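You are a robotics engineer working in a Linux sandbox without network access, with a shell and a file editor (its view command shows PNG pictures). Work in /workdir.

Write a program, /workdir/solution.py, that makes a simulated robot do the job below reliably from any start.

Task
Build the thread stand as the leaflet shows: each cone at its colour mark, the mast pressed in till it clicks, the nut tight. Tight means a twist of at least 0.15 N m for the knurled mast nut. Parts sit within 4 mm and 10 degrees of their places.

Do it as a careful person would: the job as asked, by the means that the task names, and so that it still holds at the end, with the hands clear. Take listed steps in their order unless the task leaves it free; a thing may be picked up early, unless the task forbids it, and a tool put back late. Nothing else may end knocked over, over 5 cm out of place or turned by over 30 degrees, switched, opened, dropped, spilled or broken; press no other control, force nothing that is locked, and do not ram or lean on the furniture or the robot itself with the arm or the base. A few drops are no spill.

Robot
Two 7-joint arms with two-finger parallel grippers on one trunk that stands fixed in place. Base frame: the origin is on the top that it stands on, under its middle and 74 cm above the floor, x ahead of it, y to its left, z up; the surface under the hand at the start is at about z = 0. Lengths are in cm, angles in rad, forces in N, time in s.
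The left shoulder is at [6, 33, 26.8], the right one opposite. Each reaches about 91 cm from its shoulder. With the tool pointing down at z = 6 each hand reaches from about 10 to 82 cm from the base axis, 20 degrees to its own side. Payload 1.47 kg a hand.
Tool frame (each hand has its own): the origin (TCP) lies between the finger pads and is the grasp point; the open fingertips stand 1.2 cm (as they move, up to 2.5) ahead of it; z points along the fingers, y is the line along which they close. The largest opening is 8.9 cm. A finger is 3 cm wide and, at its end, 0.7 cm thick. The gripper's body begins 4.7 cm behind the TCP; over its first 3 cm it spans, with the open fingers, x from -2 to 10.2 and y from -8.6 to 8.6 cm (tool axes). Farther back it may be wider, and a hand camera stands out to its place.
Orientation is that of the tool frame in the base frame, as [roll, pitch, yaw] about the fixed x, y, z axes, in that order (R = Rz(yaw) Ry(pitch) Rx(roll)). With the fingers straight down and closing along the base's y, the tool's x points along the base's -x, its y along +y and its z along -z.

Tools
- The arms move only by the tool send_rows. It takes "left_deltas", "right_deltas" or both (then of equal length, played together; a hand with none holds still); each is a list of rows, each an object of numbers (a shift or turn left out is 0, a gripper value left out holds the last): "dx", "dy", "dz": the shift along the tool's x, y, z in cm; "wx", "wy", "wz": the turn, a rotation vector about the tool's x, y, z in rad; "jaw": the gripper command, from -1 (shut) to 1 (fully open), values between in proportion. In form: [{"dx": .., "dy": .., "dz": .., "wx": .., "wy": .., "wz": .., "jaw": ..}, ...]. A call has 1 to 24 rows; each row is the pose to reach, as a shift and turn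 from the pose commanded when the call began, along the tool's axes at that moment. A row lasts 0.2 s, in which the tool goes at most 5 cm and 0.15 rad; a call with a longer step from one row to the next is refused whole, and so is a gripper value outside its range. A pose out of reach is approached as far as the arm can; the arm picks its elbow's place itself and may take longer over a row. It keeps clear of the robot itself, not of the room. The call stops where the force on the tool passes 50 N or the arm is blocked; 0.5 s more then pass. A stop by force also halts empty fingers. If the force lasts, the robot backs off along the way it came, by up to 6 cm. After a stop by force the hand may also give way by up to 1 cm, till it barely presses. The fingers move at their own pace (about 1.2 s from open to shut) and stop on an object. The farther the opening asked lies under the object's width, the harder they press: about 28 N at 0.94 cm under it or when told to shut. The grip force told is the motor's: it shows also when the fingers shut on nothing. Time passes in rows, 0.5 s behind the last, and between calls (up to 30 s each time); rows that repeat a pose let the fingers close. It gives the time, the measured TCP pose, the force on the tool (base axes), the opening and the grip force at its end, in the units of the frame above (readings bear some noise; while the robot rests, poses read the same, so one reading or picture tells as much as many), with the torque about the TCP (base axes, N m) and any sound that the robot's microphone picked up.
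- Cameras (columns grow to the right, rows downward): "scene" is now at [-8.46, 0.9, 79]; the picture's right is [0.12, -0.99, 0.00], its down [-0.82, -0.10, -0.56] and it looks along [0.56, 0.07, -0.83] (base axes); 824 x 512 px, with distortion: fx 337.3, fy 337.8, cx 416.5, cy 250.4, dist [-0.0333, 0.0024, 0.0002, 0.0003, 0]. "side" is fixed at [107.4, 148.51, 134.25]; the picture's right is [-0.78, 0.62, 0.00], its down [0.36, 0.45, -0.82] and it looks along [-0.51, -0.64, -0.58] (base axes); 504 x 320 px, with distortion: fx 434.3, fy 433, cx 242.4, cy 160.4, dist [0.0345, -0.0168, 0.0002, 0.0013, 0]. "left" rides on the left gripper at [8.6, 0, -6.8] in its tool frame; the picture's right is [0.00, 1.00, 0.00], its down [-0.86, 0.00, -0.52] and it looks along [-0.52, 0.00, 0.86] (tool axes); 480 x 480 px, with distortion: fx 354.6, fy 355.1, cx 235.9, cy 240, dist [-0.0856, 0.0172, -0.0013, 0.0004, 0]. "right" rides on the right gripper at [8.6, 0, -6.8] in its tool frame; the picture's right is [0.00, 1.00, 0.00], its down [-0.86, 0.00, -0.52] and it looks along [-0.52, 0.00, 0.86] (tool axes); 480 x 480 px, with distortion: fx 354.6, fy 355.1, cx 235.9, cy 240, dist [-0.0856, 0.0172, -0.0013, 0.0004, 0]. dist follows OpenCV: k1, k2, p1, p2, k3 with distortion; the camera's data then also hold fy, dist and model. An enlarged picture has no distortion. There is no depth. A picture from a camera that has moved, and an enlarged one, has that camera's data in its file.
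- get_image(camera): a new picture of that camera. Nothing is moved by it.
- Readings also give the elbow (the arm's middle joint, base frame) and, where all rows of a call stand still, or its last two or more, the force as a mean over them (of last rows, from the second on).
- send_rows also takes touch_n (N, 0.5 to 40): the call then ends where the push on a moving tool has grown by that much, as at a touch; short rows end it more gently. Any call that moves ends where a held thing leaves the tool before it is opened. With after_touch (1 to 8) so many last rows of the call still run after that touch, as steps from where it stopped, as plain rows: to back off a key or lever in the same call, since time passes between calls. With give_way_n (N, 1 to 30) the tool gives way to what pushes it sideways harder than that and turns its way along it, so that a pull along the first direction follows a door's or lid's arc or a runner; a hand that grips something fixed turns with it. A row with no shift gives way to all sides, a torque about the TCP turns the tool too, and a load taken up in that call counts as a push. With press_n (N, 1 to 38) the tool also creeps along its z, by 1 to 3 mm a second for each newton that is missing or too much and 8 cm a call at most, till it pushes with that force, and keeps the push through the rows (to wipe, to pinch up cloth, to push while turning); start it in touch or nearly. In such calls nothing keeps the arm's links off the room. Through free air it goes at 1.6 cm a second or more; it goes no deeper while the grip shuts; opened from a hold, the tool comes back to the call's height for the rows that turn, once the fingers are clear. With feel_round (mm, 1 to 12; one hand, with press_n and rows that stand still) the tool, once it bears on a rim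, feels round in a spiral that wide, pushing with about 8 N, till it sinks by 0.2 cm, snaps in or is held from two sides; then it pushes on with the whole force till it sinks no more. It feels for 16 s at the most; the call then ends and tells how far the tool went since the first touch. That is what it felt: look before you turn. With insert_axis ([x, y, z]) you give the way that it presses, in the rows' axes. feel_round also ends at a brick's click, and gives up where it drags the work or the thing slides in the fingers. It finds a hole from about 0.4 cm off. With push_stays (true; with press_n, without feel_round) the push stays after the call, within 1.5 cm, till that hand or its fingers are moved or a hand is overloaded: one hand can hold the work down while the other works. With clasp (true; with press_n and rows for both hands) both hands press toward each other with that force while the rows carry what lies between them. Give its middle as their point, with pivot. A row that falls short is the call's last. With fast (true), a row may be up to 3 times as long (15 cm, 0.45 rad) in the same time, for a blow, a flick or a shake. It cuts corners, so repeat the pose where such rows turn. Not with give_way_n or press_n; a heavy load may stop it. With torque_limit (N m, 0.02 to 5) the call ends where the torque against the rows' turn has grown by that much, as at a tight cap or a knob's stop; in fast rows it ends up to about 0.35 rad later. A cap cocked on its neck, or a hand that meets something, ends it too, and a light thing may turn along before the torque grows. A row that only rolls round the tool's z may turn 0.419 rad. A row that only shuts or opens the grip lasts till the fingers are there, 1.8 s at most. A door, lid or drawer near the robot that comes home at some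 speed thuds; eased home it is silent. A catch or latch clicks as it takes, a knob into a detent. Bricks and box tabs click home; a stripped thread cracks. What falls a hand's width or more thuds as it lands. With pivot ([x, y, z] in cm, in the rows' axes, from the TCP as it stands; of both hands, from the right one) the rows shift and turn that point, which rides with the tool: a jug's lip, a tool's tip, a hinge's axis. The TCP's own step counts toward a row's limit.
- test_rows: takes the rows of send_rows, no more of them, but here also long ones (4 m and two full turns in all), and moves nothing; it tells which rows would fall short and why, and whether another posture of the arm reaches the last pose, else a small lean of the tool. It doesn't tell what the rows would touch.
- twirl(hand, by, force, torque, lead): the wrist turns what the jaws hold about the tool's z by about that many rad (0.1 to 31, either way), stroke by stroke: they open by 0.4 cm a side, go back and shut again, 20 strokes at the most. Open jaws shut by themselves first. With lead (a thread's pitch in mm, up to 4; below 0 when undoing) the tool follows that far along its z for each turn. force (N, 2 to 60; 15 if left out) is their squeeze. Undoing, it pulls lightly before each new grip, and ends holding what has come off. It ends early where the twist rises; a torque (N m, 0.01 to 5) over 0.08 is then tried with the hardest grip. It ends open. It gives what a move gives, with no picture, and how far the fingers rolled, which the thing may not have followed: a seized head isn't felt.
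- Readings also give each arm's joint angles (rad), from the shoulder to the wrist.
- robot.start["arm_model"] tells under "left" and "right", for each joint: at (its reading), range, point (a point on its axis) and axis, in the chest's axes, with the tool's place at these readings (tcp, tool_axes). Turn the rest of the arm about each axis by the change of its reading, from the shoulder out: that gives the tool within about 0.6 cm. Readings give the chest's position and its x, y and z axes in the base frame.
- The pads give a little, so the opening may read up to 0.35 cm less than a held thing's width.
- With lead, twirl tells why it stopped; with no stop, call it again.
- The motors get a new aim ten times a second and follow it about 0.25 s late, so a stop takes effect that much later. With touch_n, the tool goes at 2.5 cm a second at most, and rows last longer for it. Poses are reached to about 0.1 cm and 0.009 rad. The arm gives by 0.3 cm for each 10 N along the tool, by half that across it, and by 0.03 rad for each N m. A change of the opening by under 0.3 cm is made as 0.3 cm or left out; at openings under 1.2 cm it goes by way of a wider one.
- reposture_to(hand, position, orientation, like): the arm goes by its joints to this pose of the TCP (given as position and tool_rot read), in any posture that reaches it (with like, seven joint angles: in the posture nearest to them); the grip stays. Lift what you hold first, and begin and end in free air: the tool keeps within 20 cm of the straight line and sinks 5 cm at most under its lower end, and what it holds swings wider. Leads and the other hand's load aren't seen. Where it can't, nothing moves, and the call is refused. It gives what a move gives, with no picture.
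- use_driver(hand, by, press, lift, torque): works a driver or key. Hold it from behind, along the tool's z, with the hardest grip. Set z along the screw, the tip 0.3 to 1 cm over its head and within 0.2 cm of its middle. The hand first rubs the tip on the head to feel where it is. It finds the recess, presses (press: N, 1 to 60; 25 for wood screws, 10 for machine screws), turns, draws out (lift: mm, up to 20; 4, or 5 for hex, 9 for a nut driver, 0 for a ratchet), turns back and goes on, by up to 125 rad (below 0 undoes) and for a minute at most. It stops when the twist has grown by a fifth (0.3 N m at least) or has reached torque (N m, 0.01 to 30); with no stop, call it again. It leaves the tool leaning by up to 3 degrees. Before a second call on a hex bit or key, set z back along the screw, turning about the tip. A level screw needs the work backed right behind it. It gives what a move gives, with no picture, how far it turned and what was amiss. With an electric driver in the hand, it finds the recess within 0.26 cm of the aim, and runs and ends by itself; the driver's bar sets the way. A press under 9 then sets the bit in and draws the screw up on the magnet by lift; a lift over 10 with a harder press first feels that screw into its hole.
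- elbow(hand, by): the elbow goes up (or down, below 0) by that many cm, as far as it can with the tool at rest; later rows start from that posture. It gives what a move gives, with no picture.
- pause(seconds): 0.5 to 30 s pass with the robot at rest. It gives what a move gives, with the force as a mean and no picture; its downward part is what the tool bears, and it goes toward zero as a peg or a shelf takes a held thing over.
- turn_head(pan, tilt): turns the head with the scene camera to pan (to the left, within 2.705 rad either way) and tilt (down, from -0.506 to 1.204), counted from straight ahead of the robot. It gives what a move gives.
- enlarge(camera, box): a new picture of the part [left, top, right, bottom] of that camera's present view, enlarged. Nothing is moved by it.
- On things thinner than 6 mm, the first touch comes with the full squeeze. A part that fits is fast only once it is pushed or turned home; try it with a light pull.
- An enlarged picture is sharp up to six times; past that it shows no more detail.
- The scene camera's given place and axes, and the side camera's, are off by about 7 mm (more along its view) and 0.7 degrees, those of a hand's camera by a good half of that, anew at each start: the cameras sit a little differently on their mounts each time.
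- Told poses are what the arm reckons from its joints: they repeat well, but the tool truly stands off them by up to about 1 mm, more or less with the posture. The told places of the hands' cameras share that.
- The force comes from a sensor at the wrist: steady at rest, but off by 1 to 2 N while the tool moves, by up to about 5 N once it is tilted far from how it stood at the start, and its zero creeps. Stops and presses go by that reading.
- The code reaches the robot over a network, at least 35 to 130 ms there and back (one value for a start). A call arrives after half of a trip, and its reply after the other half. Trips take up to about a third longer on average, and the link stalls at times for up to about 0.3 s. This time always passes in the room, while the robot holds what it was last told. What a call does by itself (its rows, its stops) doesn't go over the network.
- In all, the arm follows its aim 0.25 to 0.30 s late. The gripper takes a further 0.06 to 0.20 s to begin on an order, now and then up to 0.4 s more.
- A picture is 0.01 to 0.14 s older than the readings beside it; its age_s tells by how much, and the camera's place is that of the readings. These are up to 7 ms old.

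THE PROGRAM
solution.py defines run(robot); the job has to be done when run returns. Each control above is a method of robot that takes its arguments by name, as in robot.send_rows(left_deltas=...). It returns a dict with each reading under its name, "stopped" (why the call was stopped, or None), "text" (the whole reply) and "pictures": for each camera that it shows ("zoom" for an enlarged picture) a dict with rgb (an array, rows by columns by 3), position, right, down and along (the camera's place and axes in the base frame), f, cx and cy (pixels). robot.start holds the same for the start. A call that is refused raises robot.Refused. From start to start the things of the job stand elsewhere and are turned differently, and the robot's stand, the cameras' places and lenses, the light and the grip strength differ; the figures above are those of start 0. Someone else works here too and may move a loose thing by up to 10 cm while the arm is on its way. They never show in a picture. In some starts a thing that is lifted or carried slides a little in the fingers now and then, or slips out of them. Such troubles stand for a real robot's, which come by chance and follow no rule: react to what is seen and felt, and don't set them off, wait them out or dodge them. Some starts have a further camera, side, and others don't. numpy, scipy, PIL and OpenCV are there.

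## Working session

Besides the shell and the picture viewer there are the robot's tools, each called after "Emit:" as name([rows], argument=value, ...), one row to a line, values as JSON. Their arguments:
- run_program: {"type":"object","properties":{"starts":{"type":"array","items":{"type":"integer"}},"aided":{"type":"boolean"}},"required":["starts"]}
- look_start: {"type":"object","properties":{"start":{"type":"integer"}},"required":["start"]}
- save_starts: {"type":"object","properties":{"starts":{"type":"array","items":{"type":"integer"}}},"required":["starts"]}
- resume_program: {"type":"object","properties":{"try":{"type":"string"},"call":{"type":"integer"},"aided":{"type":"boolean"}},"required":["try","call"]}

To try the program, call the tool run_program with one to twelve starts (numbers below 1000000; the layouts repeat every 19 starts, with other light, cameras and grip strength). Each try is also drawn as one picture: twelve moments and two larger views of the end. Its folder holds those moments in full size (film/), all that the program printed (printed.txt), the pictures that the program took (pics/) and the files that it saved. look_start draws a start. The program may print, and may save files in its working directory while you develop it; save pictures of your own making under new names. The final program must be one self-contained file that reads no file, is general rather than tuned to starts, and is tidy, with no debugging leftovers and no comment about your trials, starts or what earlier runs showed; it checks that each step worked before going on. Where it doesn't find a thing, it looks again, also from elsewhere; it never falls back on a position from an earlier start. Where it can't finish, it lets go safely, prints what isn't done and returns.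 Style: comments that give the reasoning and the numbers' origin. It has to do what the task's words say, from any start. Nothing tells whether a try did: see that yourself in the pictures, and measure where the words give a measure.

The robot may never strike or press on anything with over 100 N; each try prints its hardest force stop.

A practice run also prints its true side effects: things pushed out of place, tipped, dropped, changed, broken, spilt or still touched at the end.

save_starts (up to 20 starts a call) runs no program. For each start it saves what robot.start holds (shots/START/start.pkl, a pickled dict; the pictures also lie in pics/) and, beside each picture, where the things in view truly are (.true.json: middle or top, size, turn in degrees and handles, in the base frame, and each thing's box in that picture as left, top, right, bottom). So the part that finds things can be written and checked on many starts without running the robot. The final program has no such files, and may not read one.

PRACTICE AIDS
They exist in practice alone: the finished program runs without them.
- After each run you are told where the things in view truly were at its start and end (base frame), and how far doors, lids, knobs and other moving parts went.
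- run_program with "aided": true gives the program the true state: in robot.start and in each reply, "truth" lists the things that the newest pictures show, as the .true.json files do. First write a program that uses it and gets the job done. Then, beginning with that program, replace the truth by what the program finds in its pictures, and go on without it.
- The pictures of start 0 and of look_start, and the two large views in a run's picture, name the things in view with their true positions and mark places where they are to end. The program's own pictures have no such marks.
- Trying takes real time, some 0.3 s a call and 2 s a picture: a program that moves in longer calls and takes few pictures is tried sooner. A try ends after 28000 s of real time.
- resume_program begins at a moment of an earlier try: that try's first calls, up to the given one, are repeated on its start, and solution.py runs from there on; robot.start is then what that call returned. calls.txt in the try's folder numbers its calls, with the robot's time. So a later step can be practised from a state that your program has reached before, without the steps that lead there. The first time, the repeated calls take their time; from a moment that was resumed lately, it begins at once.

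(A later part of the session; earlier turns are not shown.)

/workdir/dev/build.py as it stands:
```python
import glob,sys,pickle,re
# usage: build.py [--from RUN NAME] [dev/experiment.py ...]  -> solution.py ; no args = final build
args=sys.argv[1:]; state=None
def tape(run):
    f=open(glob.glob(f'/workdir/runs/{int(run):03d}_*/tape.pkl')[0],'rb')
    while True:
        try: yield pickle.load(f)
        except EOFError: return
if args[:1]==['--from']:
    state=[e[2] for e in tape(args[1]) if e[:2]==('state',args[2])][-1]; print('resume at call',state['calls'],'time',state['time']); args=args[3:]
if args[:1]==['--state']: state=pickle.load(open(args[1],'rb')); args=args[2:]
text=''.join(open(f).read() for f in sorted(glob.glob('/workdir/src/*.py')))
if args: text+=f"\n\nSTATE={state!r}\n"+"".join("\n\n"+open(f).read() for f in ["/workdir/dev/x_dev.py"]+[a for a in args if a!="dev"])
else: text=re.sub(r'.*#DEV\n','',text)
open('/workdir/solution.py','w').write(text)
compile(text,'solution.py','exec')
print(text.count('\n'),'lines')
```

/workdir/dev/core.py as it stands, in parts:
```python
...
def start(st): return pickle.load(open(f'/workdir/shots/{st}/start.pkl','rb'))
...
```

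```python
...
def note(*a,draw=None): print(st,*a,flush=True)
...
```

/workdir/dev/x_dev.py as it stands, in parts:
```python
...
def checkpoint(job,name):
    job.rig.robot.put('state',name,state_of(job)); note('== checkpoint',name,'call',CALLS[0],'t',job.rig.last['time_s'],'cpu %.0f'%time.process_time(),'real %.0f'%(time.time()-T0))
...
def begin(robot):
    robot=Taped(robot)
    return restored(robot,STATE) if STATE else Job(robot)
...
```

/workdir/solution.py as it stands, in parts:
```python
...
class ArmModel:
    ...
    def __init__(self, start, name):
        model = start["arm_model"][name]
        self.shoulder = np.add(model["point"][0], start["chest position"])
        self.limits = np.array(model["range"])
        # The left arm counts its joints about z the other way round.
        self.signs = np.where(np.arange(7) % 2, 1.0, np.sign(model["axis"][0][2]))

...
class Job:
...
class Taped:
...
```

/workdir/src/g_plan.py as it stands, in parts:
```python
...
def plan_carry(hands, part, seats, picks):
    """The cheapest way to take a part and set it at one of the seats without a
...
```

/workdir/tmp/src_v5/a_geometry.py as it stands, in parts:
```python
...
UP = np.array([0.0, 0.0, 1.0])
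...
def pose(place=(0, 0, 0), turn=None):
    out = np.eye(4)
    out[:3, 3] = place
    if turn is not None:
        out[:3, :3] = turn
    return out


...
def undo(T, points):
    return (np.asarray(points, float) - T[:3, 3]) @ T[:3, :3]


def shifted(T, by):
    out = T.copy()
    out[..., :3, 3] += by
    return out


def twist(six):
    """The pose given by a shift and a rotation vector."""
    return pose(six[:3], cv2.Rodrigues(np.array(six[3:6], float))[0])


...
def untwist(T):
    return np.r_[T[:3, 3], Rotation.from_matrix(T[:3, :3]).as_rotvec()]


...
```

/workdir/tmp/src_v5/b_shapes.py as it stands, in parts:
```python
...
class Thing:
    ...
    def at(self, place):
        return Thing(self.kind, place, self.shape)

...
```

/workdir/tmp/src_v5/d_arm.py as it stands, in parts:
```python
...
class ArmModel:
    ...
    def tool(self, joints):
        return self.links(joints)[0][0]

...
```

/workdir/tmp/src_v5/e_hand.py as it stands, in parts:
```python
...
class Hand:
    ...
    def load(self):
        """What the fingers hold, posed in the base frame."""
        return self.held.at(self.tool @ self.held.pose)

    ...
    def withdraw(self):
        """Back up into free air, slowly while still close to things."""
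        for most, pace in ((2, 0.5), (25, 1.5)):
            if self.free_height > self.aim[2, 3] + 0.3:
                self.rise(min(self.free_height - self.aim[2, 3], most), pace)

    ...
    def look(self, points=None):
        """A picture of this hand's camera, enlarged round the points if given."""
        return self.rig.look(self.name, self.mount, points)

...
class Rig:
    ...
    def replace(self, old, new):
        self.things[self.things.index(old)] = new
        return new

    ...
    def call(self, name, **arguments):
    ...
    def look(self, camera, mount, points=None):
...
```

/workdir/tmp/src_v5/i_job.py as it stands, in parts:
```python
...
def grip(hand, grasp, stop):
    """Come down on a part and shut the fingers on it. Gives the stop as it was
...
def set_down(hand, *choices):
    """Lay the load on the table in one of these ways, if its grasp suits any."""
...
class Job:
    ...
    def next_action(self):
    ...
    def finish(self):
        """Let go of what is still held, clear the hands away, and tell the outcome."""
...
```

View /workdir/runs/044_start170/film.png

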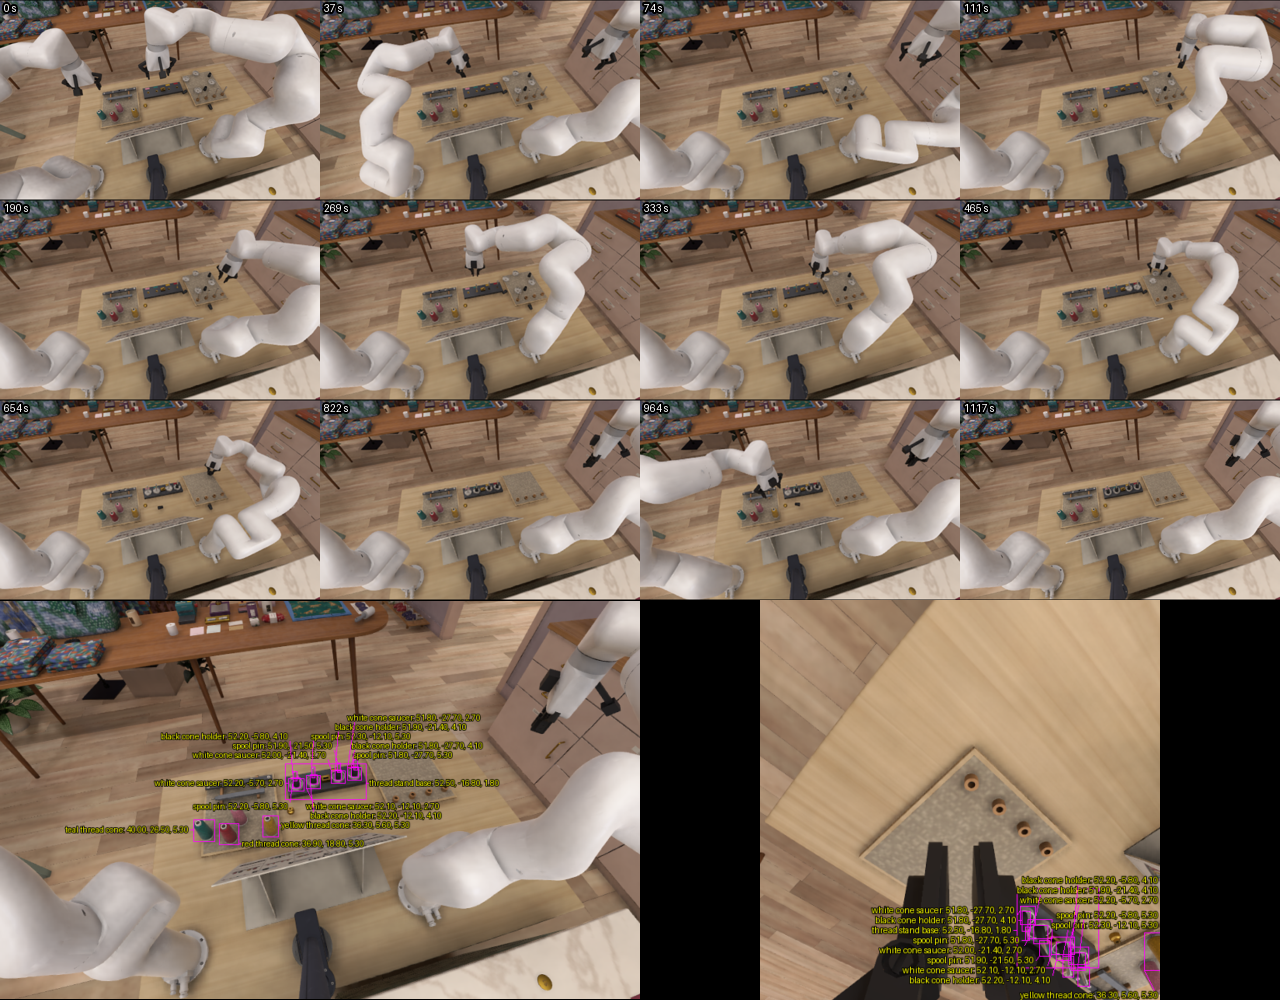

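```bash
cd /workdir && sed -n 200,290p src/g_plan.py; python3 - <<'EOF'
import pickle,numpy as np
np.set_printoptions(precision=3,suppress=True)
s=pickle.load(open('tmp/s170.pkl','rb'))
base=np.array(s['things'][s['stand'][0]][1])
for i,(k,p) in enumerate(s['things']):
    if k=='holder' and i not in s['stand']:
        print(np.array(p)); print((np.linalg.inv(base)@np.array(p)).round(4).tolist())
print(base)
EOF
head -5 runs/043_start170/calls.txt; grep -n "def restock" -A45 src/*.py | cut -c1-170
```

```text
    turns = [np.eye(3)] if standing else spin(2, np.arange(8) * TAU / 8) @ spin(0, slant)
    if part.kind == "guide":
        turns = spin(2, np.arange(4) * np.pi / 4)
    ways = []
    for turn in turns:
        place = pose(spot - turn @ part.shape.middle, turn)
        place = shifted(place, (spot[2] - apply(place, part.shape.hull)[:, 2].min()) * UP)
        ways.append([(0.0, part.at(place)), (0.8, part.at(shifted(place, 0.35 * UP)))])
    return ways


def resting_places(part, things):
    """Seats on the table: standing if the part stands firmly, else lying."""
    ways = [True] * (part.kind not in ("pin", "mast")) + [False] * (part.kind != "guide")
    return [rest for spot in free_spots(part, things) for standing in ways
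            for rest in resting_seats(part, spot, standing)]


def plan_pass(rig, guide):
    """The guide is too long to be turned over on the table. So it is taken by
    one end, from its underside or its edge, for the other hand to take over.
    Such a plan has no seats."""
    plans, ways = [], ((0, 1.8), (np.pi / 2, 0.6), (-np.pi / 2, 0.6))       # turn, and the bar's size across
    for (angle, width), out, back in itertools.product(ways, (8.5, 10.3, 6.7), (0.9, 0.5, 0.25)):
        # The hand's camera points away from the hub.
        tool = pose((out, 0, 0.3), spin(0, angle)) @ pose((back - finger_reach(width)) * UP)
        grasp = Grasp(0.2 * abs(out - 8.5) - back, tool, width)
        plans += [Plan(grasp.cost + pick.cost, hand, grasp, pick, None)
                  for hand in rig.hands if (pick := best_stop(hand, guide, grasp))]
    return min(plans, key=lambda plan: plan.cost, default=None)


def plan_detour(rig, part, seats):
    """A carry to a free spot, from where another grasp reaches the seats."""
    if part.kind == "guide" and part.axis[2] < 0.5:
        return plan_pass(rig, part)
    picks = {}
    for rest in resting_places(part, rig.things):
        if plan := plan_carry(rig.hands, part, rest, picks):
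            with rig.supposing(part, rest[0][1]):
                if plan_carry(rig.hands, rest[0][1], seats, {}):
                    return plan
    return None


def plan_next(rig, parts, seats, loose):
    """The next carry that brings one of the parts toward the seats. Where no
    single grasp will do, the part is first set down at a free spot. Where none
    can be got at, a loose neighbour is moved out of the way; else None."""
    plans = []
    for part in parts:
        plans += filter(None, [plan_carry(rig.hands, part, seats, {})])
        if plans and plans[-1].cost < EASY:
            break
    if plans:
        return min(plans, key=lambda plan: plan.cost)
    for part in parts:
        if plan := plan_detour(rig, part, seats):
            return plan
    spans = [(min(part.distance(specks(thing)[:, :3]).min() for part in parts), thing)
             for thing in loose if thing not in parts]
    for span, thing in sorted(spans, key=lambda pair: pair[0]):
        picks = {}
        for rest in resting_places(thing, rig.things) if span < 5 else ():
            if plan := plan_carry(rig.hands, thing, rest, picks):
                return plan
    return None
[[ -0.695  -0.034  -0.718  59.843]
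 [ -0.719   0.05    0.693 -30.119]
 [  0.012   0.998  -0.059   1.194]
 [  0.      0.      0.      1.   ]]
[[-0.7302, 0.0496, 0.6814, -13.2713], [0.6831, 0.0339, 0.7296, -7.5247], [0.0131, 0.9982, -0.0586, 1.1888], [0.0, 0.0, 0.0, 1.0]]
[[  0.016  -1.     -0.001  52.535]
 [  1.      0.016  -0.    -16.727]
 [  0.     -0.001   1.      0.   ]
 [  0.      0.      0.      1.   ]]
1 4.3 s reposture_to
2 6.0 s reposture_to
3 7.2 s pause
4 7.2 s enlarge
5 7.3 s enlarge
src/h_track.py:188:def restock(rig, stand, wide, needed):
src/h_track.py-189-    """Bring the loose parts up to date: forget those that the overview no
src/h_track.py-190-    longer shows, and seek the missing ones from close by. That starts where the
src/h_track.py-191-    overview hints at them and goes on to where they were last known. If none of
src/h_track.py-192-    the needed kind is left, it ends with a sweep of the whole table."""
src/h_track.py-193-    for thing in [thing for thing in rig.things if thing.kind in PARTS and thing not in stand]:
src/h_track.py-194-        if confirmed(thing, wide, rig.things) is False:
src/h_track.py-195-            rig.forget(thing)
src/h_track.py-196-    hints = [thing.middle for kind, count in missing(rig).items()
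src/h_track.py-197-             for thing in search(kind, wide, rig.things + rig.phantoms(), count)]
src/h_track.py-198-    places, rig.traces = hints + rig.traces, []
src/h_track.py-199-    unfitted = PARTS[needed] - sum(thing.kind == needed for thing in stand)
src/h_track.py-200-    note("restock", dict(missing(rig)), "hints", hints, "traces", places[len(hints):])  #DEV
src/h_track.py-201-    sweep = sorted(SWEEP, key=lambda spot: min((np.linalg.norm(spot - place) for place in places), default=0))
src/h_track.py-202-    for number, place in enumerate(places + sweep):
src/h_track.py-203-        if not missing(rig) or (number >= len(places) and missing(rig)[needed] < max(unfitted, 1)):
src/h_track.py-204-            return
src/h_track.py-205-        close = look_around(rig, place)
src/h_track.py-206-        for kind, count in missing(rig).items():
src/h_track.py-207-            add_parts(rig, kind, count, wide + close, np.r_[place[:2], 18])
src/h_track.py-208-        note("  looked round", place, "still missing", dict(missing(rig)), draw=(close, [t for t in rig.things if t.kind in PARTS], []))  #DEV
src/h_track.py-209-    if missing(rig)[needed] >= max(unfitted, 1):
src/h_track.py-210-        # With nothing else to be found, a phantom may be the part after all.
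src/h_track.py-211-        rig.in_vain, rig.vain_sweeps = [], rig.vain_sweeps + 1
src/h_track.py-212-
src/h_track.py-213-
src/h_track.py-214-def glance(hand, thing):
src/h_track.py-215-    """An enlarged picture of a thing: by the hand's camera if that shows enough
src/h_track.py-216-    of it, else by the scene camera; None if neither does."""
src/h_track.py-217-    rig = hand.rig
src/h_track.py-218-    for camera, mount in ((hand.name, hand.mount), ("scene", rig.scene_mount)):
src/h_track.py-219-        view = rig.look(camera, mount, corners(apply(thing.pose, thing.shape.hull), 1.5))
src/h_track.py-220-        if support(thing, [view], hiders(thing, rig.things))[1] > IN_SIGHT:
src/h_track.py-221-            return view
src/h_track.py-222-    return None
src/h_track.py-223-
src/h_track.py-224-
src/h_track.py-225-def spot(hand, part):
src/h_track.py-226-    """A part's pose, fitted anew to one picture, or None if it isn't about
src/h_track.py-227-    where it was. What bears the part gives the depth that one picture lacks."""
src/h_track.py-228-    things, view = hand.rig.things, glance(hand, part)
src/h_track.py-229-    if view is None:
src/h_track.py-230-        return part.pose
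src/h_track.py-231-    others = hiders(part, things)
src/h_track.py-232-    lean = min(0.04, 0.07 / part.shape.radius)       # a long part's is known best, and would upset its ends most
src/h_track.py-233-    fits = []
```

```bash
cd /workdir && cat > dev/x_scant.py <<'EOF'
REL=twist(untwist(np.array([[-0.7302, 0.0496, 0.6814, -13.2713], [0.6831, 0.0339, 0.7296, -7.5247], [0.0131, 0.9982, -0.0586, 1.1888], [0.0, 0.0, 0.0, 1.0]])))
def work(job,n,tries=8,slack=None):
    for _ in range(tries):
        action=job.next_action()
        if len(job.stand)>=n: break
        if slack: job.rig.slack=max(job.rig.slack,slack)
        checkpoint(job,f"{len(job.stand)}{action.__name__[0]}")
        try:
            action(); job.troubled=False
        except (Trouble,ValueError,cv2.error) as t:
            print('Trouble',t); note('!! TROUBLE',t,'slack',job.rig.slack); job.troubled=True
def run(robot):
    job=begin(robot); rig=job.rig
    work(job,1)
    full=job.steps; i=int(np.argmin([s.x for s in full[:4]]))
    job.steps=[full[i],full[4+i]._replace(on=1),full[8+i]._replace(on=1)]+full[12:]
    work(job,3)
    try:
        rig.slack=0.2
        target=Thing('holder',job.stand[0].pose@REL); seats=[(0,target),(0.5,target.at(shifted(target.pose,0.25*UP)))]
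        plan=None
        for part in [t for t in rig.things if t.kind=='holder']:
            plan=plan_carry(rig.hands,part,seats,{})
            if plan: break
        note('WEDGE plan',plan and (plan.cost,plan.hand.name,untwist(plan.grasp.tool)))
        hand,part=plan.hand,plan.pick.part
        stop=grip(hand,plan.grasp,plan.pick)
        hand.held=part.at(shifted(inverse(plan.grasp.tool),undo(hand.tool,stop.tool[:3,3])*[1,0,1]))
        hand.held_width,hand.taken=hand.opening,part
        rig.things.remove(part); hand.withdraw()
        note('WEDGED',set_down(hand,seats))
        hand.look()
    except (Trouble,AttributeError) as t: note('!! EXPERIMENT',t)
    job.troubled=True
    work(job,4,10,0.2)
    job.finish(); checkpoint(job,'end')
EOF
python3 dev/build.py dev/x_scant.py
```

```text
2565 lines
```

Emit:
resume_program(try="043_start170", call=0)

```text
refused: call: 1 to 820 in that try
```

```bash
cd /workdir && grep -n "robot.start\|\.start\b" src/*.py | cut -c1-170; grep -n "^def survey" -A50 src/*.py | cut -c1-160 | head -70; python3 - <<'EOF'
import pickle,numpy as np
s=pickle.load(open('tmp/s170.pkl','rb'))
print([{k:v for k,v in h.items() if k not in('limits','camera')} for h in s['hands']])
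EOF
grep -n "self.mount\b.*=\|scene_mount =" src/*.py | head
```

```text
src/d_arm.py:7:# The links of robot.start["arm_model"] with all joints at zero, where the axes
src/e_hand.py:331:        self.robot, self.last = robot, robot.start
src/e_hand.py:338:        self.first_view = self.view("scene", robot.start["pictures"]["scene"], self.scene_mount)
src/e_hand.py:417:        view = View(self.robot.start["pictures"][camera], mount)
src/h_track.py:96:def survey(rig):
src/h_track.py-97-    """Find the leaflet, the base, the boards and the parts, and on the way
src/h_track.py-98-    calibrate all three cameras. Gives the base and the order of its marks."""
src/h_track.py-99-    if not rig.things:
src/h_track.py-100-        leaflet = find_leaflet(rig.first_view) or find_leaflet(rig.look("scene", rig.scene_mount))
src/h_track.py-101-        if leaflet is None:
src/h_track.py-102-            raise Trouble("the leaflet isn't seen, so the arms can't be kept off it")
src/h_track.py-103-        rig.things = [leaflet]
src/h_track.py-104-        for hand in rig.hands:
src/h_track.py-105-            hand.limit_shoulder()
src/h_track.py-106-    base = find_base(rig)
src/h_track.py-107-    (by_left, from_left), (by_right, from_right) = (calibrate_hand(hand, base) for hand in rig.hands)
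src/h_track.py-108-    base.pose = between(by_left.pose, by_right.pose, 0.5)
src/h_track.py-109-    wide = overview(rig)
src/h_track.py-110-    sightings = [sighting for view in wide if (sighting := sight(base, view))]
src/h_track.py-111-    if not sightings or np.linalg.norm(by_left.middle - by_right.middle) > 0.5:
src/h_track.py-112-        raise Trouble("the cameras don't agree on where the base is")
src/h_track.py-113-    calibrate(sightings, SCENE_MOUNT)
src/h_track.py-114-
src/h_track.py-115-    # The boards, as the hands see them, then fix the scene camera far from the base too.
src/h_track.py-116-    sightings = [(view, base, base.pose) for view, _, _ in sightings]
src/h_track.py-117-    boards, views = [], list(wide)
src/h_track.py-118-    for side in (1, -1):
src/h_track.py-119-        rough = find_board(wide, side)
src/h_track.py-120-        close = look_around(rig, rough.middle if rough else (47, 38 * side))
src/h_track.py-121-        board = find_board(close, side) or rough
src/h_track.py-122-        views += close
src/h_track.py-123-        boards += [board] if board else []
src/h_track.py-124-        sightings += [(view, board, rough.pose) for view in wide if rough and support(board, [view])[1] > 0.3]
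src/h_track.py-125-    calibrate(sightings, SCENE_MOUNT)
src/h_track.py-126-    rig.things = [find_leaflet(rig.first_view) or rig.things[0], base]
src/h_track.py-127-    rig.things += boards + [thing for board in boards for thing in furnishings(board, views)]
src/h_track.py-128-    for kind, count in PARTS.items():
src/h_track.py-129-        add_parts(rig, kind, count, views)
src/h_track.py-130-    note("survey scene", rig.scene_mount * np.repeat([10, 1000], 3), "missing", missing(rig), draw=(views, rig.things[1:], []))  #DEV
src/h_track.py-131-    return base, read_marks(base, from_left + from_right)
src/h_track.py-132-
src/h_track.py-133-
src/h_track.py-134-def add_parts(rig, kind, count, views, around=None):
src/h_track.py-135-    """Seek so many more parts of a kind. Pins are first sought in their cups."""
src/h_track.py-136-    things, wanted, phantoms = rig.things, len(rig.things) + count, rig.phantoms()
src/h_track.py-137-
src/h_track.py-138-    def try_pin(place):
src/h_track.py-139-        pin = Thing("pin", place)
src/h_track.py-140-        others = hiders(pin, things + phantoms)
src/h_track.py-141-        pin = refine(pin, views, [0.1, 0.1, 0, 0.02, 0.02, 0], others)
src/h_track.py-142-        if (len(things) < wanted and support(pin, views, others)[0] > enough(pin)
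src/h_track.py-143-                and all(np.linalg.norm(other.middle - pin.middle) > 1 for other in others)):
src/h_track.py-144-            things.append(pin)
src/h_track.py-145-
src/h_track.py-146-    for cup in [thing for thing in things if thing.kind == "cup" and kind == "pin"]:
[{'mount': [0.09951195345027257, -0.3442502420849868, -0.878721914378849, 0.0024100385295285445, 0.004795452909751886, -0.00602611177239832], 'held': None, 'plain': {'held_width': 0.0, 'free_height': 0.0}}, {'mount': [-0.0994400543842913, -0.124892406010004, 0.4961860133804995, 0.0018183773781278213, -0.0030232961860829936, 0.007495280915492714], 'held': None, 'plain': {'held_width': 0.0, 'free_height': 0.0}}]
src/c_vision.py:60:        self.mount, self.blockers, self.balls = mount, list(blockers), balls
src/e_hand.py:35:        self.mount = np.zeros(6)
src/e_hand.py:333:        self.scene_mount = np.zeros(6)
```

```bash
cd /workdir && ls shots/170 2>/dev/null; ls runs/043_start170 runs/043_start170/pics | head -30; cat runs/043_start170/pics/000_scene.json | head -40
```

```text
runs/043_start170:
calls.txt
film
film.png
pics
printed.txt
solution.py

runs/043_start170/pics:
000_left.json
000_left.png
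000_right.json
000_right.png
000_scene.json
000_scene.png
000_side.json
000_side.png
005_zoom.json
005_zoom.png
006_zoom.json
006_zoom.png
007_zoom.json
007_zoom.png
013_zoom.json
013_zoom.png
017_zoom.json
017_zoom.png
021_zoom.json
021_zoom.png
025_zoom.json
{"position": [-8.51, -1.85, 79.14], "right": [-0.2399, -0.9708, 0.0], "down": [-0.7914, 0.1956, -0.5792], "along": [0.5623, -0.139, -0.8152], "f": 344.5, "cx": 416.5, "cy": 250.4, "fy": 345.0, "dist": [-0.0333, 0.0024, 0.0002, 0.0003, 0], "model": "radial", "age_s": 0.023}
```

Emit:
save_starts(starts=[170])

```text
shots/170: start.pkl, pics/000_scene.true.json, pics/000_right.true.json, pics/000_left.true.json, pics/000_side.true.json
```

```bash
cd /workdir && python3 - <<'EOF'
import pickle,base64,cv2,numpy as np
st=pickle.load(open('shots/170/start.pkl','rb'))
keep={'arm_model':st['arm_model'],'chest position':list(st['chest position']),'pictures':{c:{k:(base64.b64encode(cv2.imencode('.png',np.asarray(v,np.uint8))[1].tobytes()).decode() if k=='rgb' else (v.tolist() if isinstance(v,np.ndarray) else v)) for k,v in p.items()} for c,p in st['pictures'].items() if c!='side'}}
text=open('dev/x_scant.py').read().replace("    job=begin(robot); rig=job.rig\n","""    st=dict(robot.start); st.update(START); st['pictures']={c:dict(p,rgb=cv2.imdecode(np.frombuffer(base64.b64decode(p['rgb']),np.uint8),1)) for c,p in START['pictures'].items()}
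    robot=Taped(robot); robot.start=st; job=Job(robot); rig=job.rig; rig.at_rest=False
""")
open('tmp/x_scant_full.py','w').write(f"START={keep!r}\n"+text)
EOF
python3 dev/build.py tmp/x_scant_full.py; ls -la solution.py; sed -n 325,340p src/e_hand.py; sed -n 410,425p src/e_hand.py; sed -n 25,45p src/e_hand.py
```

```text
2567 lines
-rw-r--r-- 1 agent agent 1730501 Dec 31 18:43 solution.py


class Rig:
    """The robot, its newest readings, and the things known to be around it."""

    def __init__(self, robot):
        self.robot, self.last = robot, robot.start
        self.hands = [Hand(self, name) for name in ("left", "right")]
        self.scene_mount = np.zeros(6)
        self.things = []
        self.traces = []         # where things were last known that have gone since
        self.sounds = ""
        self.at_rest = True
        self.first_view = self.view("scene", robot.start["pictures"]["scene"], self.scene_mount)
        self.begin_step()

                middle = np.clip((low + high) / 2, half, size - half)
                box = np.r_[middle - half, middle + half].round().astype(int).tolist()
                return self.view(camera, self.call("enlarge", camera=camera, box=box)["pictures"]["zoom"], mount)
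        return self.view(camera, self.call("get_image", camera=camera)["pictures"][camera], mount)

    def unenlarged(self, camera, mount):
        """The camera as it stands now, for aiming an enlargement."""
        view = View(self.robot.start["pictures"][camera], mount)
        for hand in self.hands:
            if hand.name == camera:
                view.told = hand.tool @ hand.camera
        return view


class Refusal(Trouble):
    """The robot refused a call, so nothing has moved."""


class Hand:
    def __init__(self, rig, name):
        self.rig, self.name = rig, name
        self.model = ArmModel(rig.last, name)
        self.mount = np.zeros(6)
        self.camera = inverse(self.tool) @ View(rig.last["pictures"][name], self.mount).told
        self.held = None                 # what the fingers hold, posed in the tool frame
        self.taken = None                # the same, as it lay before
        self.held_width = 0.0
        # The arm follows the commanded pose in steps of 1 mm and 0.009 rad. Moves
        # are reckoned from that pose, since the readings would add their rounding.
        self.aim = self.tool
        self.free_height = 0.0           # the tool's height before it went down among things
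        self.parked = self.joints        # the posture in which it waits while the other arm works
```

```bash
cd /workdir && python3 - <<'EOF'
import pickle,base64,cv2,numpy as np
st=pickle.load(open('shots/170/start.pkl','rb'))
keep={k:(v.tolist() if isinstance(v,np.ndarray) else v) for k,v in st.items() if k not in('pictures','truth')}
keep['pictures']={c:{k:(base64.b64encode(cv2.imencode('.png',np.asarray(v,np.uint8))[1].tobytes()).decode() if k=='rgb' else (v.tolist() if isinstance(v,np.ndarray) else v)) for k,v in p.items()} for c,p in st['pictures'].items() if c!='side'}
assert 'array(' not in repr(keep)
text=open('dev/x_scant.py').read().replace("    job=begin(robot); rig=job.rig\n","""    st=dict(START); st['pictures']={c:dict(p,rgb=cv2.imdecode(np.frombuffer(base64.b64decode(p['rgb']),np.uint8),1)) for c,p in START['pictures'].items()}
    robot=Taped(robot); robot.start=st; job=Job(robot); rig=job.rig; rig.call('pause',seconds=0.6)
    for h in rig.hands: h.aim=h.tool
""")
open('tmp/x_scant_full.py','w').write(f"START={keep!r}\n"+text)
EOF
python3 dev/build.py tmp/x_scant_full.py
```

```text
2568 lines
```

Emit:
resume_program(try="043_start170", call=1)

```text
start 170: the program ran to its end; ended at 524 s after 246 calls; force stops 0; side effects: none; picture: runs/046_start170/film.png
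truly, at the start (base frame, cm): thread stand base middle [52.5, -16.8, 1.8], turned 89.0 degrees; spool pin middle [37.5, -57.6, 5.7], turned 90.0 degrees; white cone saucer middle [50.3, -55.6, 1.8], turned 13.0 degrees; black cone holder middle [45.0, -47.4, 2.9], turned -79.0 degrees; red thread cone middle [36.9, 18.8, 5.3], turned 87.0 degrees; spool pin middle [37.5, -51.2, 5.7], turned 90.0 degrees; white cone saucer middle [62.5, -47.2, 1.8], turned 150.0 degrees; black cone holder middle [46.8, -32.2, 1.1], turned -161.0 degrees; yellow thread cone middle [36.3, 5.6, 5.3], turned 87.0 degrees; spool pin middle [37.5, -44.8, 5.7], turned 90.0 degrees; white cone saucer middle [58.4, -37.2, 1.8], turned 171.0 degrees; black cone holder middle [57.1, -56.8, 2.9], turned -22.0 degrees; teal thread cone middle [40.0, 26.5, 5.3], turned 175.0 degrees; spool pin middle [37.5, -38.4, 5.7], turned 90.0 degrees; white cone saucer middle [45.2, -41.8, 1.8], turned 8.0 degrees; black cone holder middle [30.1, -44.8, 1.1], turned 93.0 degrees
truly, at the end (base frame, cm): thread stand base middle [52.5, -16.8, 1.8], turned 89.0 degrees; spool pin middle [51.8, -27.8, 5.3], turned 119.0 degrees; white cone saucer middle [50.3, -55.6, 1.8], turned 13.0 degrees; black cone holder middle [49.5, -50.7, 2.9], turned -80.0 degrees; red thread cone middle [36.9, 18.8, 5.3], turned 87.0 degrees; spool pin middle [37.5, -51.2, 5.7], turned 90.0 degrees; white cone saucer middle [62.5, -47.2, 1.8], turned 150.0 degrees; black cone holder middle [38.1, -11.6, 1.1], turned -15.0 degrees; yellow thread cone middle [36.3, 5.6, 5.3], turned 87.0 degrees; spool pin middle [37.5, -44.8, 5.7], turned 90.0 degrees; white cone saucer middle [58.4, -37.2, 1.8], turned 171.0 degrees; black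 cone holder middle [51.7, -27.8, 4.1], turned -22.0 degrees; teal thread cone middle [40.0, 26.5, 5.3], turned 175.0 degrees; spool pin middle [37.5, -38.4, 5.7], turned 90.0 degrees; white cone saucer middle [51.7, -27.8, 2.7], turned 20.0 degrees; black cone holder middle [39.0, -23.5, 1.1], turned -179.0 degrees
Trouble the holder is no longer where it was
Not done: red cone, yellow cone, teal cone, pink cone, mast, guide, nut, the mast's click, tightening the nut.
```

```bash
cd /workdir && cp tmp/final_v5.py solution.py; grep -n "checkpoint 3\|WEDGE" runs/046_start170/log.txt | head -3; awk '/WEDGE plan/{f=1} f' runs/046_start170/log.txt | cut -c1-210 | grep -v "confirm\|#  fit" | head -120; ls runs/046_start170/*.jpg | tail -20
```

```text
141:WEDGE plan (2.3928117018828328, 'right', array([-1.94,  0.  ,  0.2 ,  0.  ,  1.57,  0.  ]))
160:WEDGED True
161:== checkpoint 3r call 142 t 293.5 cpu 127 real 358
WEDGE plan (2.3928117018828328, 'right', array([-1.94,  0.  ,  0.2 ,  0.  ,  1.57,  0.  ]))
   #119 251.8s r send_ 1 [0. 0. 0.]  p [ 51.69 -27.72  15.04] F [0.  0.1 0.4] w 4.35 0.0 
spot holder [ 30.09 -44.75   1.05] [ 0.02 -0.03  0.02] sup 0.81 1.00 [n11]
   #124 259.2s r send_ 1 [0.07 0.04 0.02]  p [ 31.32 -44.67  15.6 ] F [0.  0.1 0.6] w 4.35 0.0 
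   #125 264.6s r send_ 24 [-1.01  0.   11.95] {'touch_n': 5} p [ 31.39 -44.68   3.64] F [0.2 0.1 0.4] w 4.35 0.0 
   #126 265.4s r send_ 1 [-0.04  0.    0.5 ] {'touch_n': 5} p [ 31.4  -44.71   3.1 ] F [0.1 0.1 0.7] w 4.35 0.0 
   #127 266.7s r send_ 1 [0. 0. 0.]  p [ 31.4  -44.71   3.1 ] F [0.  0.1 0.7] w 2.36 24.5 
grip 2.36 for 2.4 off [-0.23 -0.1  -0.09]
   #128 268.3s r send_ 5 [ 0.17  0.   -1.99]  p [ 31.4  -44.7    5.11] F [-0.1 -0.1  0.4] w 2.36 24.2 
   #129 270.5s r send_ 8 [  0.89  -0.   -10.47]  p [ 31.44 -44.71  15.66] F [0.  0.  0.2] w 2.36 24.8 
   REFUSED reposture_to it found no way there; nothing moved
   REFUSED reposture_to it found no way there; nothing moved
   REFUSED reposture_to it found no way there; nothing moved
   #135 283.8s r send_ 24 [-0.56  0.    9.5 ] {'touch_n': 4} p [ 59.43 -29.84   6.07] F [0.2 0.4 0.5] w 2.36 24.6 
   #136 285.6s r send_ 6 [-0.14  0.    2.37] {'touch_n': 4} p [ 59.54 -29.87   3.82] F [2.6 0.4 1.2] w 2.36 24.0 
   #137 287.6s r send_ 10 [-0.05 -0.    0.8 ] {'touch_n': 2.5} p [ 59.56 -29.84   3.27] F [ 1.6  0.5 -0.2] w 2.36 23.9 stopped in row 7 (right hand): TOUCH
   #138 288.8s r send_ 1 [0. 0. 0.]  p [ 59.48 -29.85   3.36] F [0.2 0.3 0.5] w 3.36 0.0 
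   #139 290.2s r send_ 4 [ 0.12 -0.   -2.  ]  p [ 59.44 -29.84   5.32] F [0.3 0.3 0.4] w 3.36 0.0 
   #140 292.4s r send_ 7 [  0.61   0.   -10.31]  p [ 59.46 -29.85  15.68] F [0.2 0.3 0.3] w 3.36 0.1 
WEDGED True
== checkpoint 3r call 142 t 293.5 cpu 127 real 358
follow stand 0.91 [-0.04 -0.03  0.    0.   -0.    0.  ] [n12]
restock {} hints [] traces []
== checkpoint 3f call 147 t 296.5 cpu 133 real 366
plan holder [ 46.81 -32.08   1.05] right cost 2.3 detour [0.6  2.39 1.7  1.57 0.   0.  ]
   #148 316.6s r send_ 1 [0. 0. 0.]  p [ 30.   -67.99  36.01] F [0.  0.  0.4] w 5.43 0.0 
spot holder [ 46.77 -32.13   1.04] [-0.05 -0.05 -0.01] sup 0.79 1.00 [n13]
   #152 321.3s r send_ 1 [ 0.06 -0.01  0.03]  p [ 46.65 -31.94  16.01] F [0.4 0.4 0.2] w 5.43 0.0 
   #153 326.7s r send_ 24 [-3.09  1.07 11.54] {'touch_n': 5} p [ 46.71 -31.95   4.03] F [0.5 0.9 0.2] w 5.43 0.1 
   #154 327.6s r send_ 1 [-0.13  0.04  0.48] {'touch_n': 5} p [ 46.72 -31.91   3.51] F [0.5 1.  0.3] w 5.43 0.0 
   #155 329.0s r send_ 1 [0. 0. 0.]  p [ 46.71 -31.9    3.54] F [0.7 1.3 0.9] w 3.4 25.4 
grip 3.4 for 3.4 off [-0.01  0.09  0.46]
   #156 330.6s r send_ 5 [ 0.52 -0.18 -1.92]  p [ 46.66 -31.93   5.51] F [0.5 1.1 0. ] w 3.4 25.8 
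   #157 332.8s r send_ 8 [  2.71  -0.94 -10.11]  p [ 46.7  -31.9   16.03] F [ 0.6  1.  -0.2] w 3.4 25.0 
   #162 344.9s r send_ 24 [0.   0.98 9.47] {'touch_n': 4} p [ 39.58 -11.74   6.42] F [-0.4 -0.1  0.3] w 3.4 25.2 
   #163 346.6s r send_ 6 [0.   0.24 2.37] {'touch_n': 4} p [ 39.6  -11.74   4.11] F [-0.3 -0.2  0.3] w 3.4 25.6 
   #164 349.2s r send_ 10 [0.   0.08 0.8 ] {'touch_n': 2.5} p [ 39.57 -11.75   3.51] F [-0.2 -0.2  0.9] w 3.4 25.8 stopped in row 10 (right hand): TOUCH
   #165 350.4s r send_ 1 [0. 0. 0.]  p [ 39.57 -11.75   3.5 ] F [-0.3 -0.2  0.7] w 4.35 0.1 
   #166 351.8s r send_ 4 [ 0.   -0.21 -1.99]  p [ 39.56 -11.76   5.51] F [-0.1 -0.2  0.3] w 4.35 0.2 
   #167 353.7s r send_ 7 [  0.    -1.07 -10.38]  p [ 39.53 -11.73  15.96] F [-0.3 -0.2  0.5] w 4.35 0.1 
plan holder [ 58.52 -28.9    1.09] right cost 2.7 detour [ 1.94  0.    0.2  -0.   -1.57 -0.  ]
   #168 368.7s r send_ 1 [0. 0. 0.]  p [ 39.53 -11.73  15.93] F [-0.2 -0.1  0.7] w 3.15 0.0 
spot holder [ 58.58 -28.83   1.05] [ 0.05  0.06 -0.04] sup 0.86 0.84 [n14]
   #172 375.1s r send_ 1 [ 0.05  0.06 -0.  ]  p [ 59.47 -29.75  15.63] F [0.1 0.4 0.4] w 3.15 0.0 
   #173 380.5s r send_ 24 [ 0.97  0.   11.96] {'touch_n': 5} p [ 59.5  -29.84   3.61] F [0.2 0.4 0.4] w 3.15 0.1 
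   #174 381.2s r send_ 1 [0.04 0.   0.5 ] {'touch_n': 5} p [ 59.52 -29.83   3.07] F [0.2 0.3 0.5] w 3.15 0.1 
   #175 382.6s r send_ 1 [0. 0. 0.]  p [ 59.52 -29.81   3.19] F [0.4 0.2 0.9] w 2.36 25.2 
grip 2.36 for 2.4 off [ 0.04 -0.24  0.79]
   #176 384.2s r send_ 5 [-0.16 -0.   -1.99]  p [ 59.51 -29.82   5.14] F [0.3 0.2 0.2] w 2.36 25.1 
   #177 386.2s r send_ 7 [ -0.85  -0.   -10.46]  p [ 59.47 -29.81  15.65] F [0.4 0.2 0.2] w 2.36 25.4 
   #179 397.1s r send_ 24 [0.98 0.   9.47] {'touch_n': 4} p [ 39.   -22.16   6.15] F [ 0.1 -0.2  0.4] w 2.36 25.6 
   #180 398.8s r send_ 6 [0.24 0.   2.37] {'touch_n': 4} p [ 38.97 -22.16   3.77] F [ 0.  -0.2  0.4] w 2.36 25.0 
   #181 401.4s r send_ 10 [0.08 0.   0.8 ] {'touch_n': 2.5} p [ 38.93 -22.21   3.25] F [-0.1 -0.1  0.5] w 2.36 25.0 stopped in row 10 (right hand): TOUCH
   #182 402.5s r send_ 1 [0. 0. 0.]  p [ 38.93 -22.21   3.25] F [ 0.  -0.1  0.7] w 3.36 0.1 
   #183 404.1s r send_ 5 [-0.21  0.   -1.99]  p [ 38.98 -22.19   5.25] F [-0.2 -0.2  0.4] w 3.36 0.1 
   #184 406.1s r send_ 7 [ -1.07   0.   -10.38]  p [ 38.96 -22.18  15.71] F [-0.1 -0.1 -0.1] w 3.36 0.0 
plan holder [ 45.   -47.33   2.9 ] right cost 0.8 direct [-0.7   0.    3.6   0.    3.14  0.  ]
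   #185 408.1s r send_ 1 [0. 0. 0.]  p [ 38.96 -22.17  15.67] F [ 0.1 -0.1  0.3] w 4.16 0.1 
spot holder [ 45.02 -47.35   2.9 ] [ 0.02 -0.02  0.  ] sup 0.96 1.00 [n15]
   #189 412.7s r send_ 1 [ 0.03  0.   -0.  ]  p [ 45.46 -47.83  16.07] F [0.3 0.1 0.4] w 4.16 0.1 
   #190 417.9s r send_ 23 [-0.  -0.  11.3] {'touch_n': 5} p [ 45.49 -47.87   4.82] F [0.3 0.1 0.5] w 4.16 0.0 
   #191 419.3s r send_ 1 [0. 0. 0.]  p [ 45.48 -47.85   4.79] F [0.3 0.1 0.4] w 1.08 0.2 
grip 1.08 for 2.12 off [-0.36 -0.09 -0.07]
   #192 420.7s r send_ 1 [0. 0. 0.]  p [ 45.48 -47.85   4.79] F [0.2 0.  0.3] w 4.16 0.0 
!! TROUBLE the holder is no longer where it was slack 0.2
== checkpoint 3r call 192 t 420.7 cpu 162 real 496
   #193 422.3s r send_ 5 [ 0.  0. -2.]  p [ 45.49 -47.77   6.81] F [0.2 0.2 0.5] w 4.16 0.1 
   #194 424.2s r send_ 7 [ 0.   0.  -9.3]  p [ 45.49 -47.8   16.15] F [0.2 0.1 0.2] w 4.16 0.0 
follow stand 0.92 [-0.  0.  0. -0.  0. -0.] [n16]
restock {'holder': 2} hints [array([ 37.94, -11.53,   1.44]), array([ 49.55, -50.69,   2.94])] traces [array([ 45.02, -47.35,   2.9 ]), array([ 39.  , -11.5 ,   1.02])]
  looked round [ 37.94 -11.53   1.44] still missing {'holder': 1} [n17]
  looked round [ 49.55 -50.69   2.94] still missing {} [n18]
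== checkpoint 3f call 218 t 474.8 cpu 181 real 551
plan holder [ 57.12 -56.69   2.9 ] right cost 1.0 direct [0.8  0.   3.84 0.   3.14 0.  ]
   #219 479.8s r send_ 1 [0. 0. 0.]  p [ 42.69 -57.54  19.3 ] F [-0.5 -1.   0.7] w 4.16 0.0 
spot holder [ 57.12 -56.73   2.9 ] [-0.   -0.04  0.  ] sup 0.95 1.00 [n19]
   #223 486.0s r send_ 1 [ 0.02  0.04 -0.  ]  p [ 56.45 -56.38  16.31] F [0.  0.1 0.6] w 4.16 0.0 
   #224 491.2s r send_ 23 [ 0.  -0.  11.3] {'touch_n': 5} p [ 56.44 -56.34   5.06] F [0.1 0.2 0.5] w 4.16 0.0 
   #225 492.6s r send_ 1 [0. 0. 0.]  p [ 56.44 -56.34   5.05] F [0.2 0.1 0.6] w 2.2 28.3 
grip 2.2 for 2.08 off [ 0.17 -0.06  0.12]
   #226 494.2s r send_ 5 [-0.  0. -2.]  p [ 56.39 -56.33   7.07] F [-0.1  0.1  0.3] w 2.2 27.8 
   #227 496.1s r send_ 7 [-0.   0.  -9.3]  p [ 56.42 -56.29  16.36] F [0.2 0.1 0.3] w 2.2 28.5 
   #230 500.1s r send_ 1 [-0.    0.01  0.01] {'touch_n': 5} p [ 51.15 -27.32  16.31] F [0.1 0.2 0.3] w 2.2 27.1 
  slide -0.05 -0.00 [ 0.55  0.03 -0.87  0.   -0.07  0.  ] far -9.00
gauge holder load [ 0.29  0.08 -0.78  0.22  0.01 -0.  ] base [ 0.34  0.44 -0.72] -0.02 play [-0.33 -0.18] scene [ 0.93 -0.55  0.39] sup [0.9  0.87 0.94 0.18 0.63 0.79 0.85 0.67 0.97 0.66 0.5  0.8 ] [n20]
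   #234 505.4s r send_ 9 [-0.12  0.02  2.49] {'touch_n': 5} p [ 50.97 -27.22  13.86] F [-0.1  0.1  0.4] w 2.2 28.0 
   miss mm [ 0.35 -0.24] [ 0.35 -0.24]
   #235 508.2s r send_ 11 [-0.   -0.    1.01] {'touch_n': 3} p [ 51.02 -27.27  12.88] F [-0.1  0.1  0.5] w 2.2 27.7 
   #236 512.8s r send_ 20 [-0.   -0.02  5.81] {'touch_n': 5} p [ 51.02 -27.3    6.97] F [0.  0.4 0.7] w 2.2 27.7 
   #237 515.6s r send_ 11 [-0.  -0.   0.8] {'touch_n': 3} p [ 50.98 -27.31   6.22] F [0.  0.5 0.4] w 2.2 27.5 
   lowered to 2.52 for 2.77 [0.  0.5 0.4]
   #238 516.8s r send_ 1 [0. 0. 0.]  p [ 51.01 -27.23   6.22] F [0.1 0.2 0.8] w 3.15 0.1 
   #239 518.1s r send_ 4 [ 0.    0.01 -2.  ]  p [ 50.99 -27.2    8.27] F [0.2 0.2 0.4] w 3.15 0.1 
   #240 519.9s r send_ 6 [ 0.    0.03 -8.11]  p [ 50.99 -27.3   16.36] F [0.  0.3 0.3] w 3.15 0.0 
height holder [-0.04 -0.02  0.01] sup 0.86 0.62 [n21]
== checkpoint end call 243 t 523.6 cpu 186 real 593
runs/046_start170/n008_0.jpg
runs/046_start170/n009_0.jpg
runs/046_start170/n009_1.jpg
runs/046_start170/n010_0.jpg
runs/046_start170/n011_0.jpg
runs/046_start170/n012_0.jpg
runs/046_start170/n013_0.jpg
runs/046_start170/n014_0.jpg
runs/046_start170/n015_0.jpg
runs/046_start170/n016_0.jpg
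runs/046_start170/n017_0.jpg
runs/046_start170/n017_1.jpg
runs/046_start170/n017_2.jpg
runs/046_start170/n018_0.jpg
runs/046_start170/n018_1.jpg
runs/046_start170/n018_2.jpg
runs/046_start170/n019_0.jpg
runs/046_start170/n020_0.jpg
runs/046_start170/n020_1.jpg
runs/046_start170/n021_0.jpg
```

```bash
cd /workdir && python3 dev/build.py && awk 'length>120' solution.py | wc -l; grep -n "note(\|checkpoint\|#DEV\|open(\|truth" solution.py | head; diff solution.py tmp/final_v5.py | grep -c '^[<>]'; cp solution.py tmp/final_v6.py; rm -rf tmp/src_v6; cp -r src tmp/src_v6
```

```text
2434 lines
0
21
```

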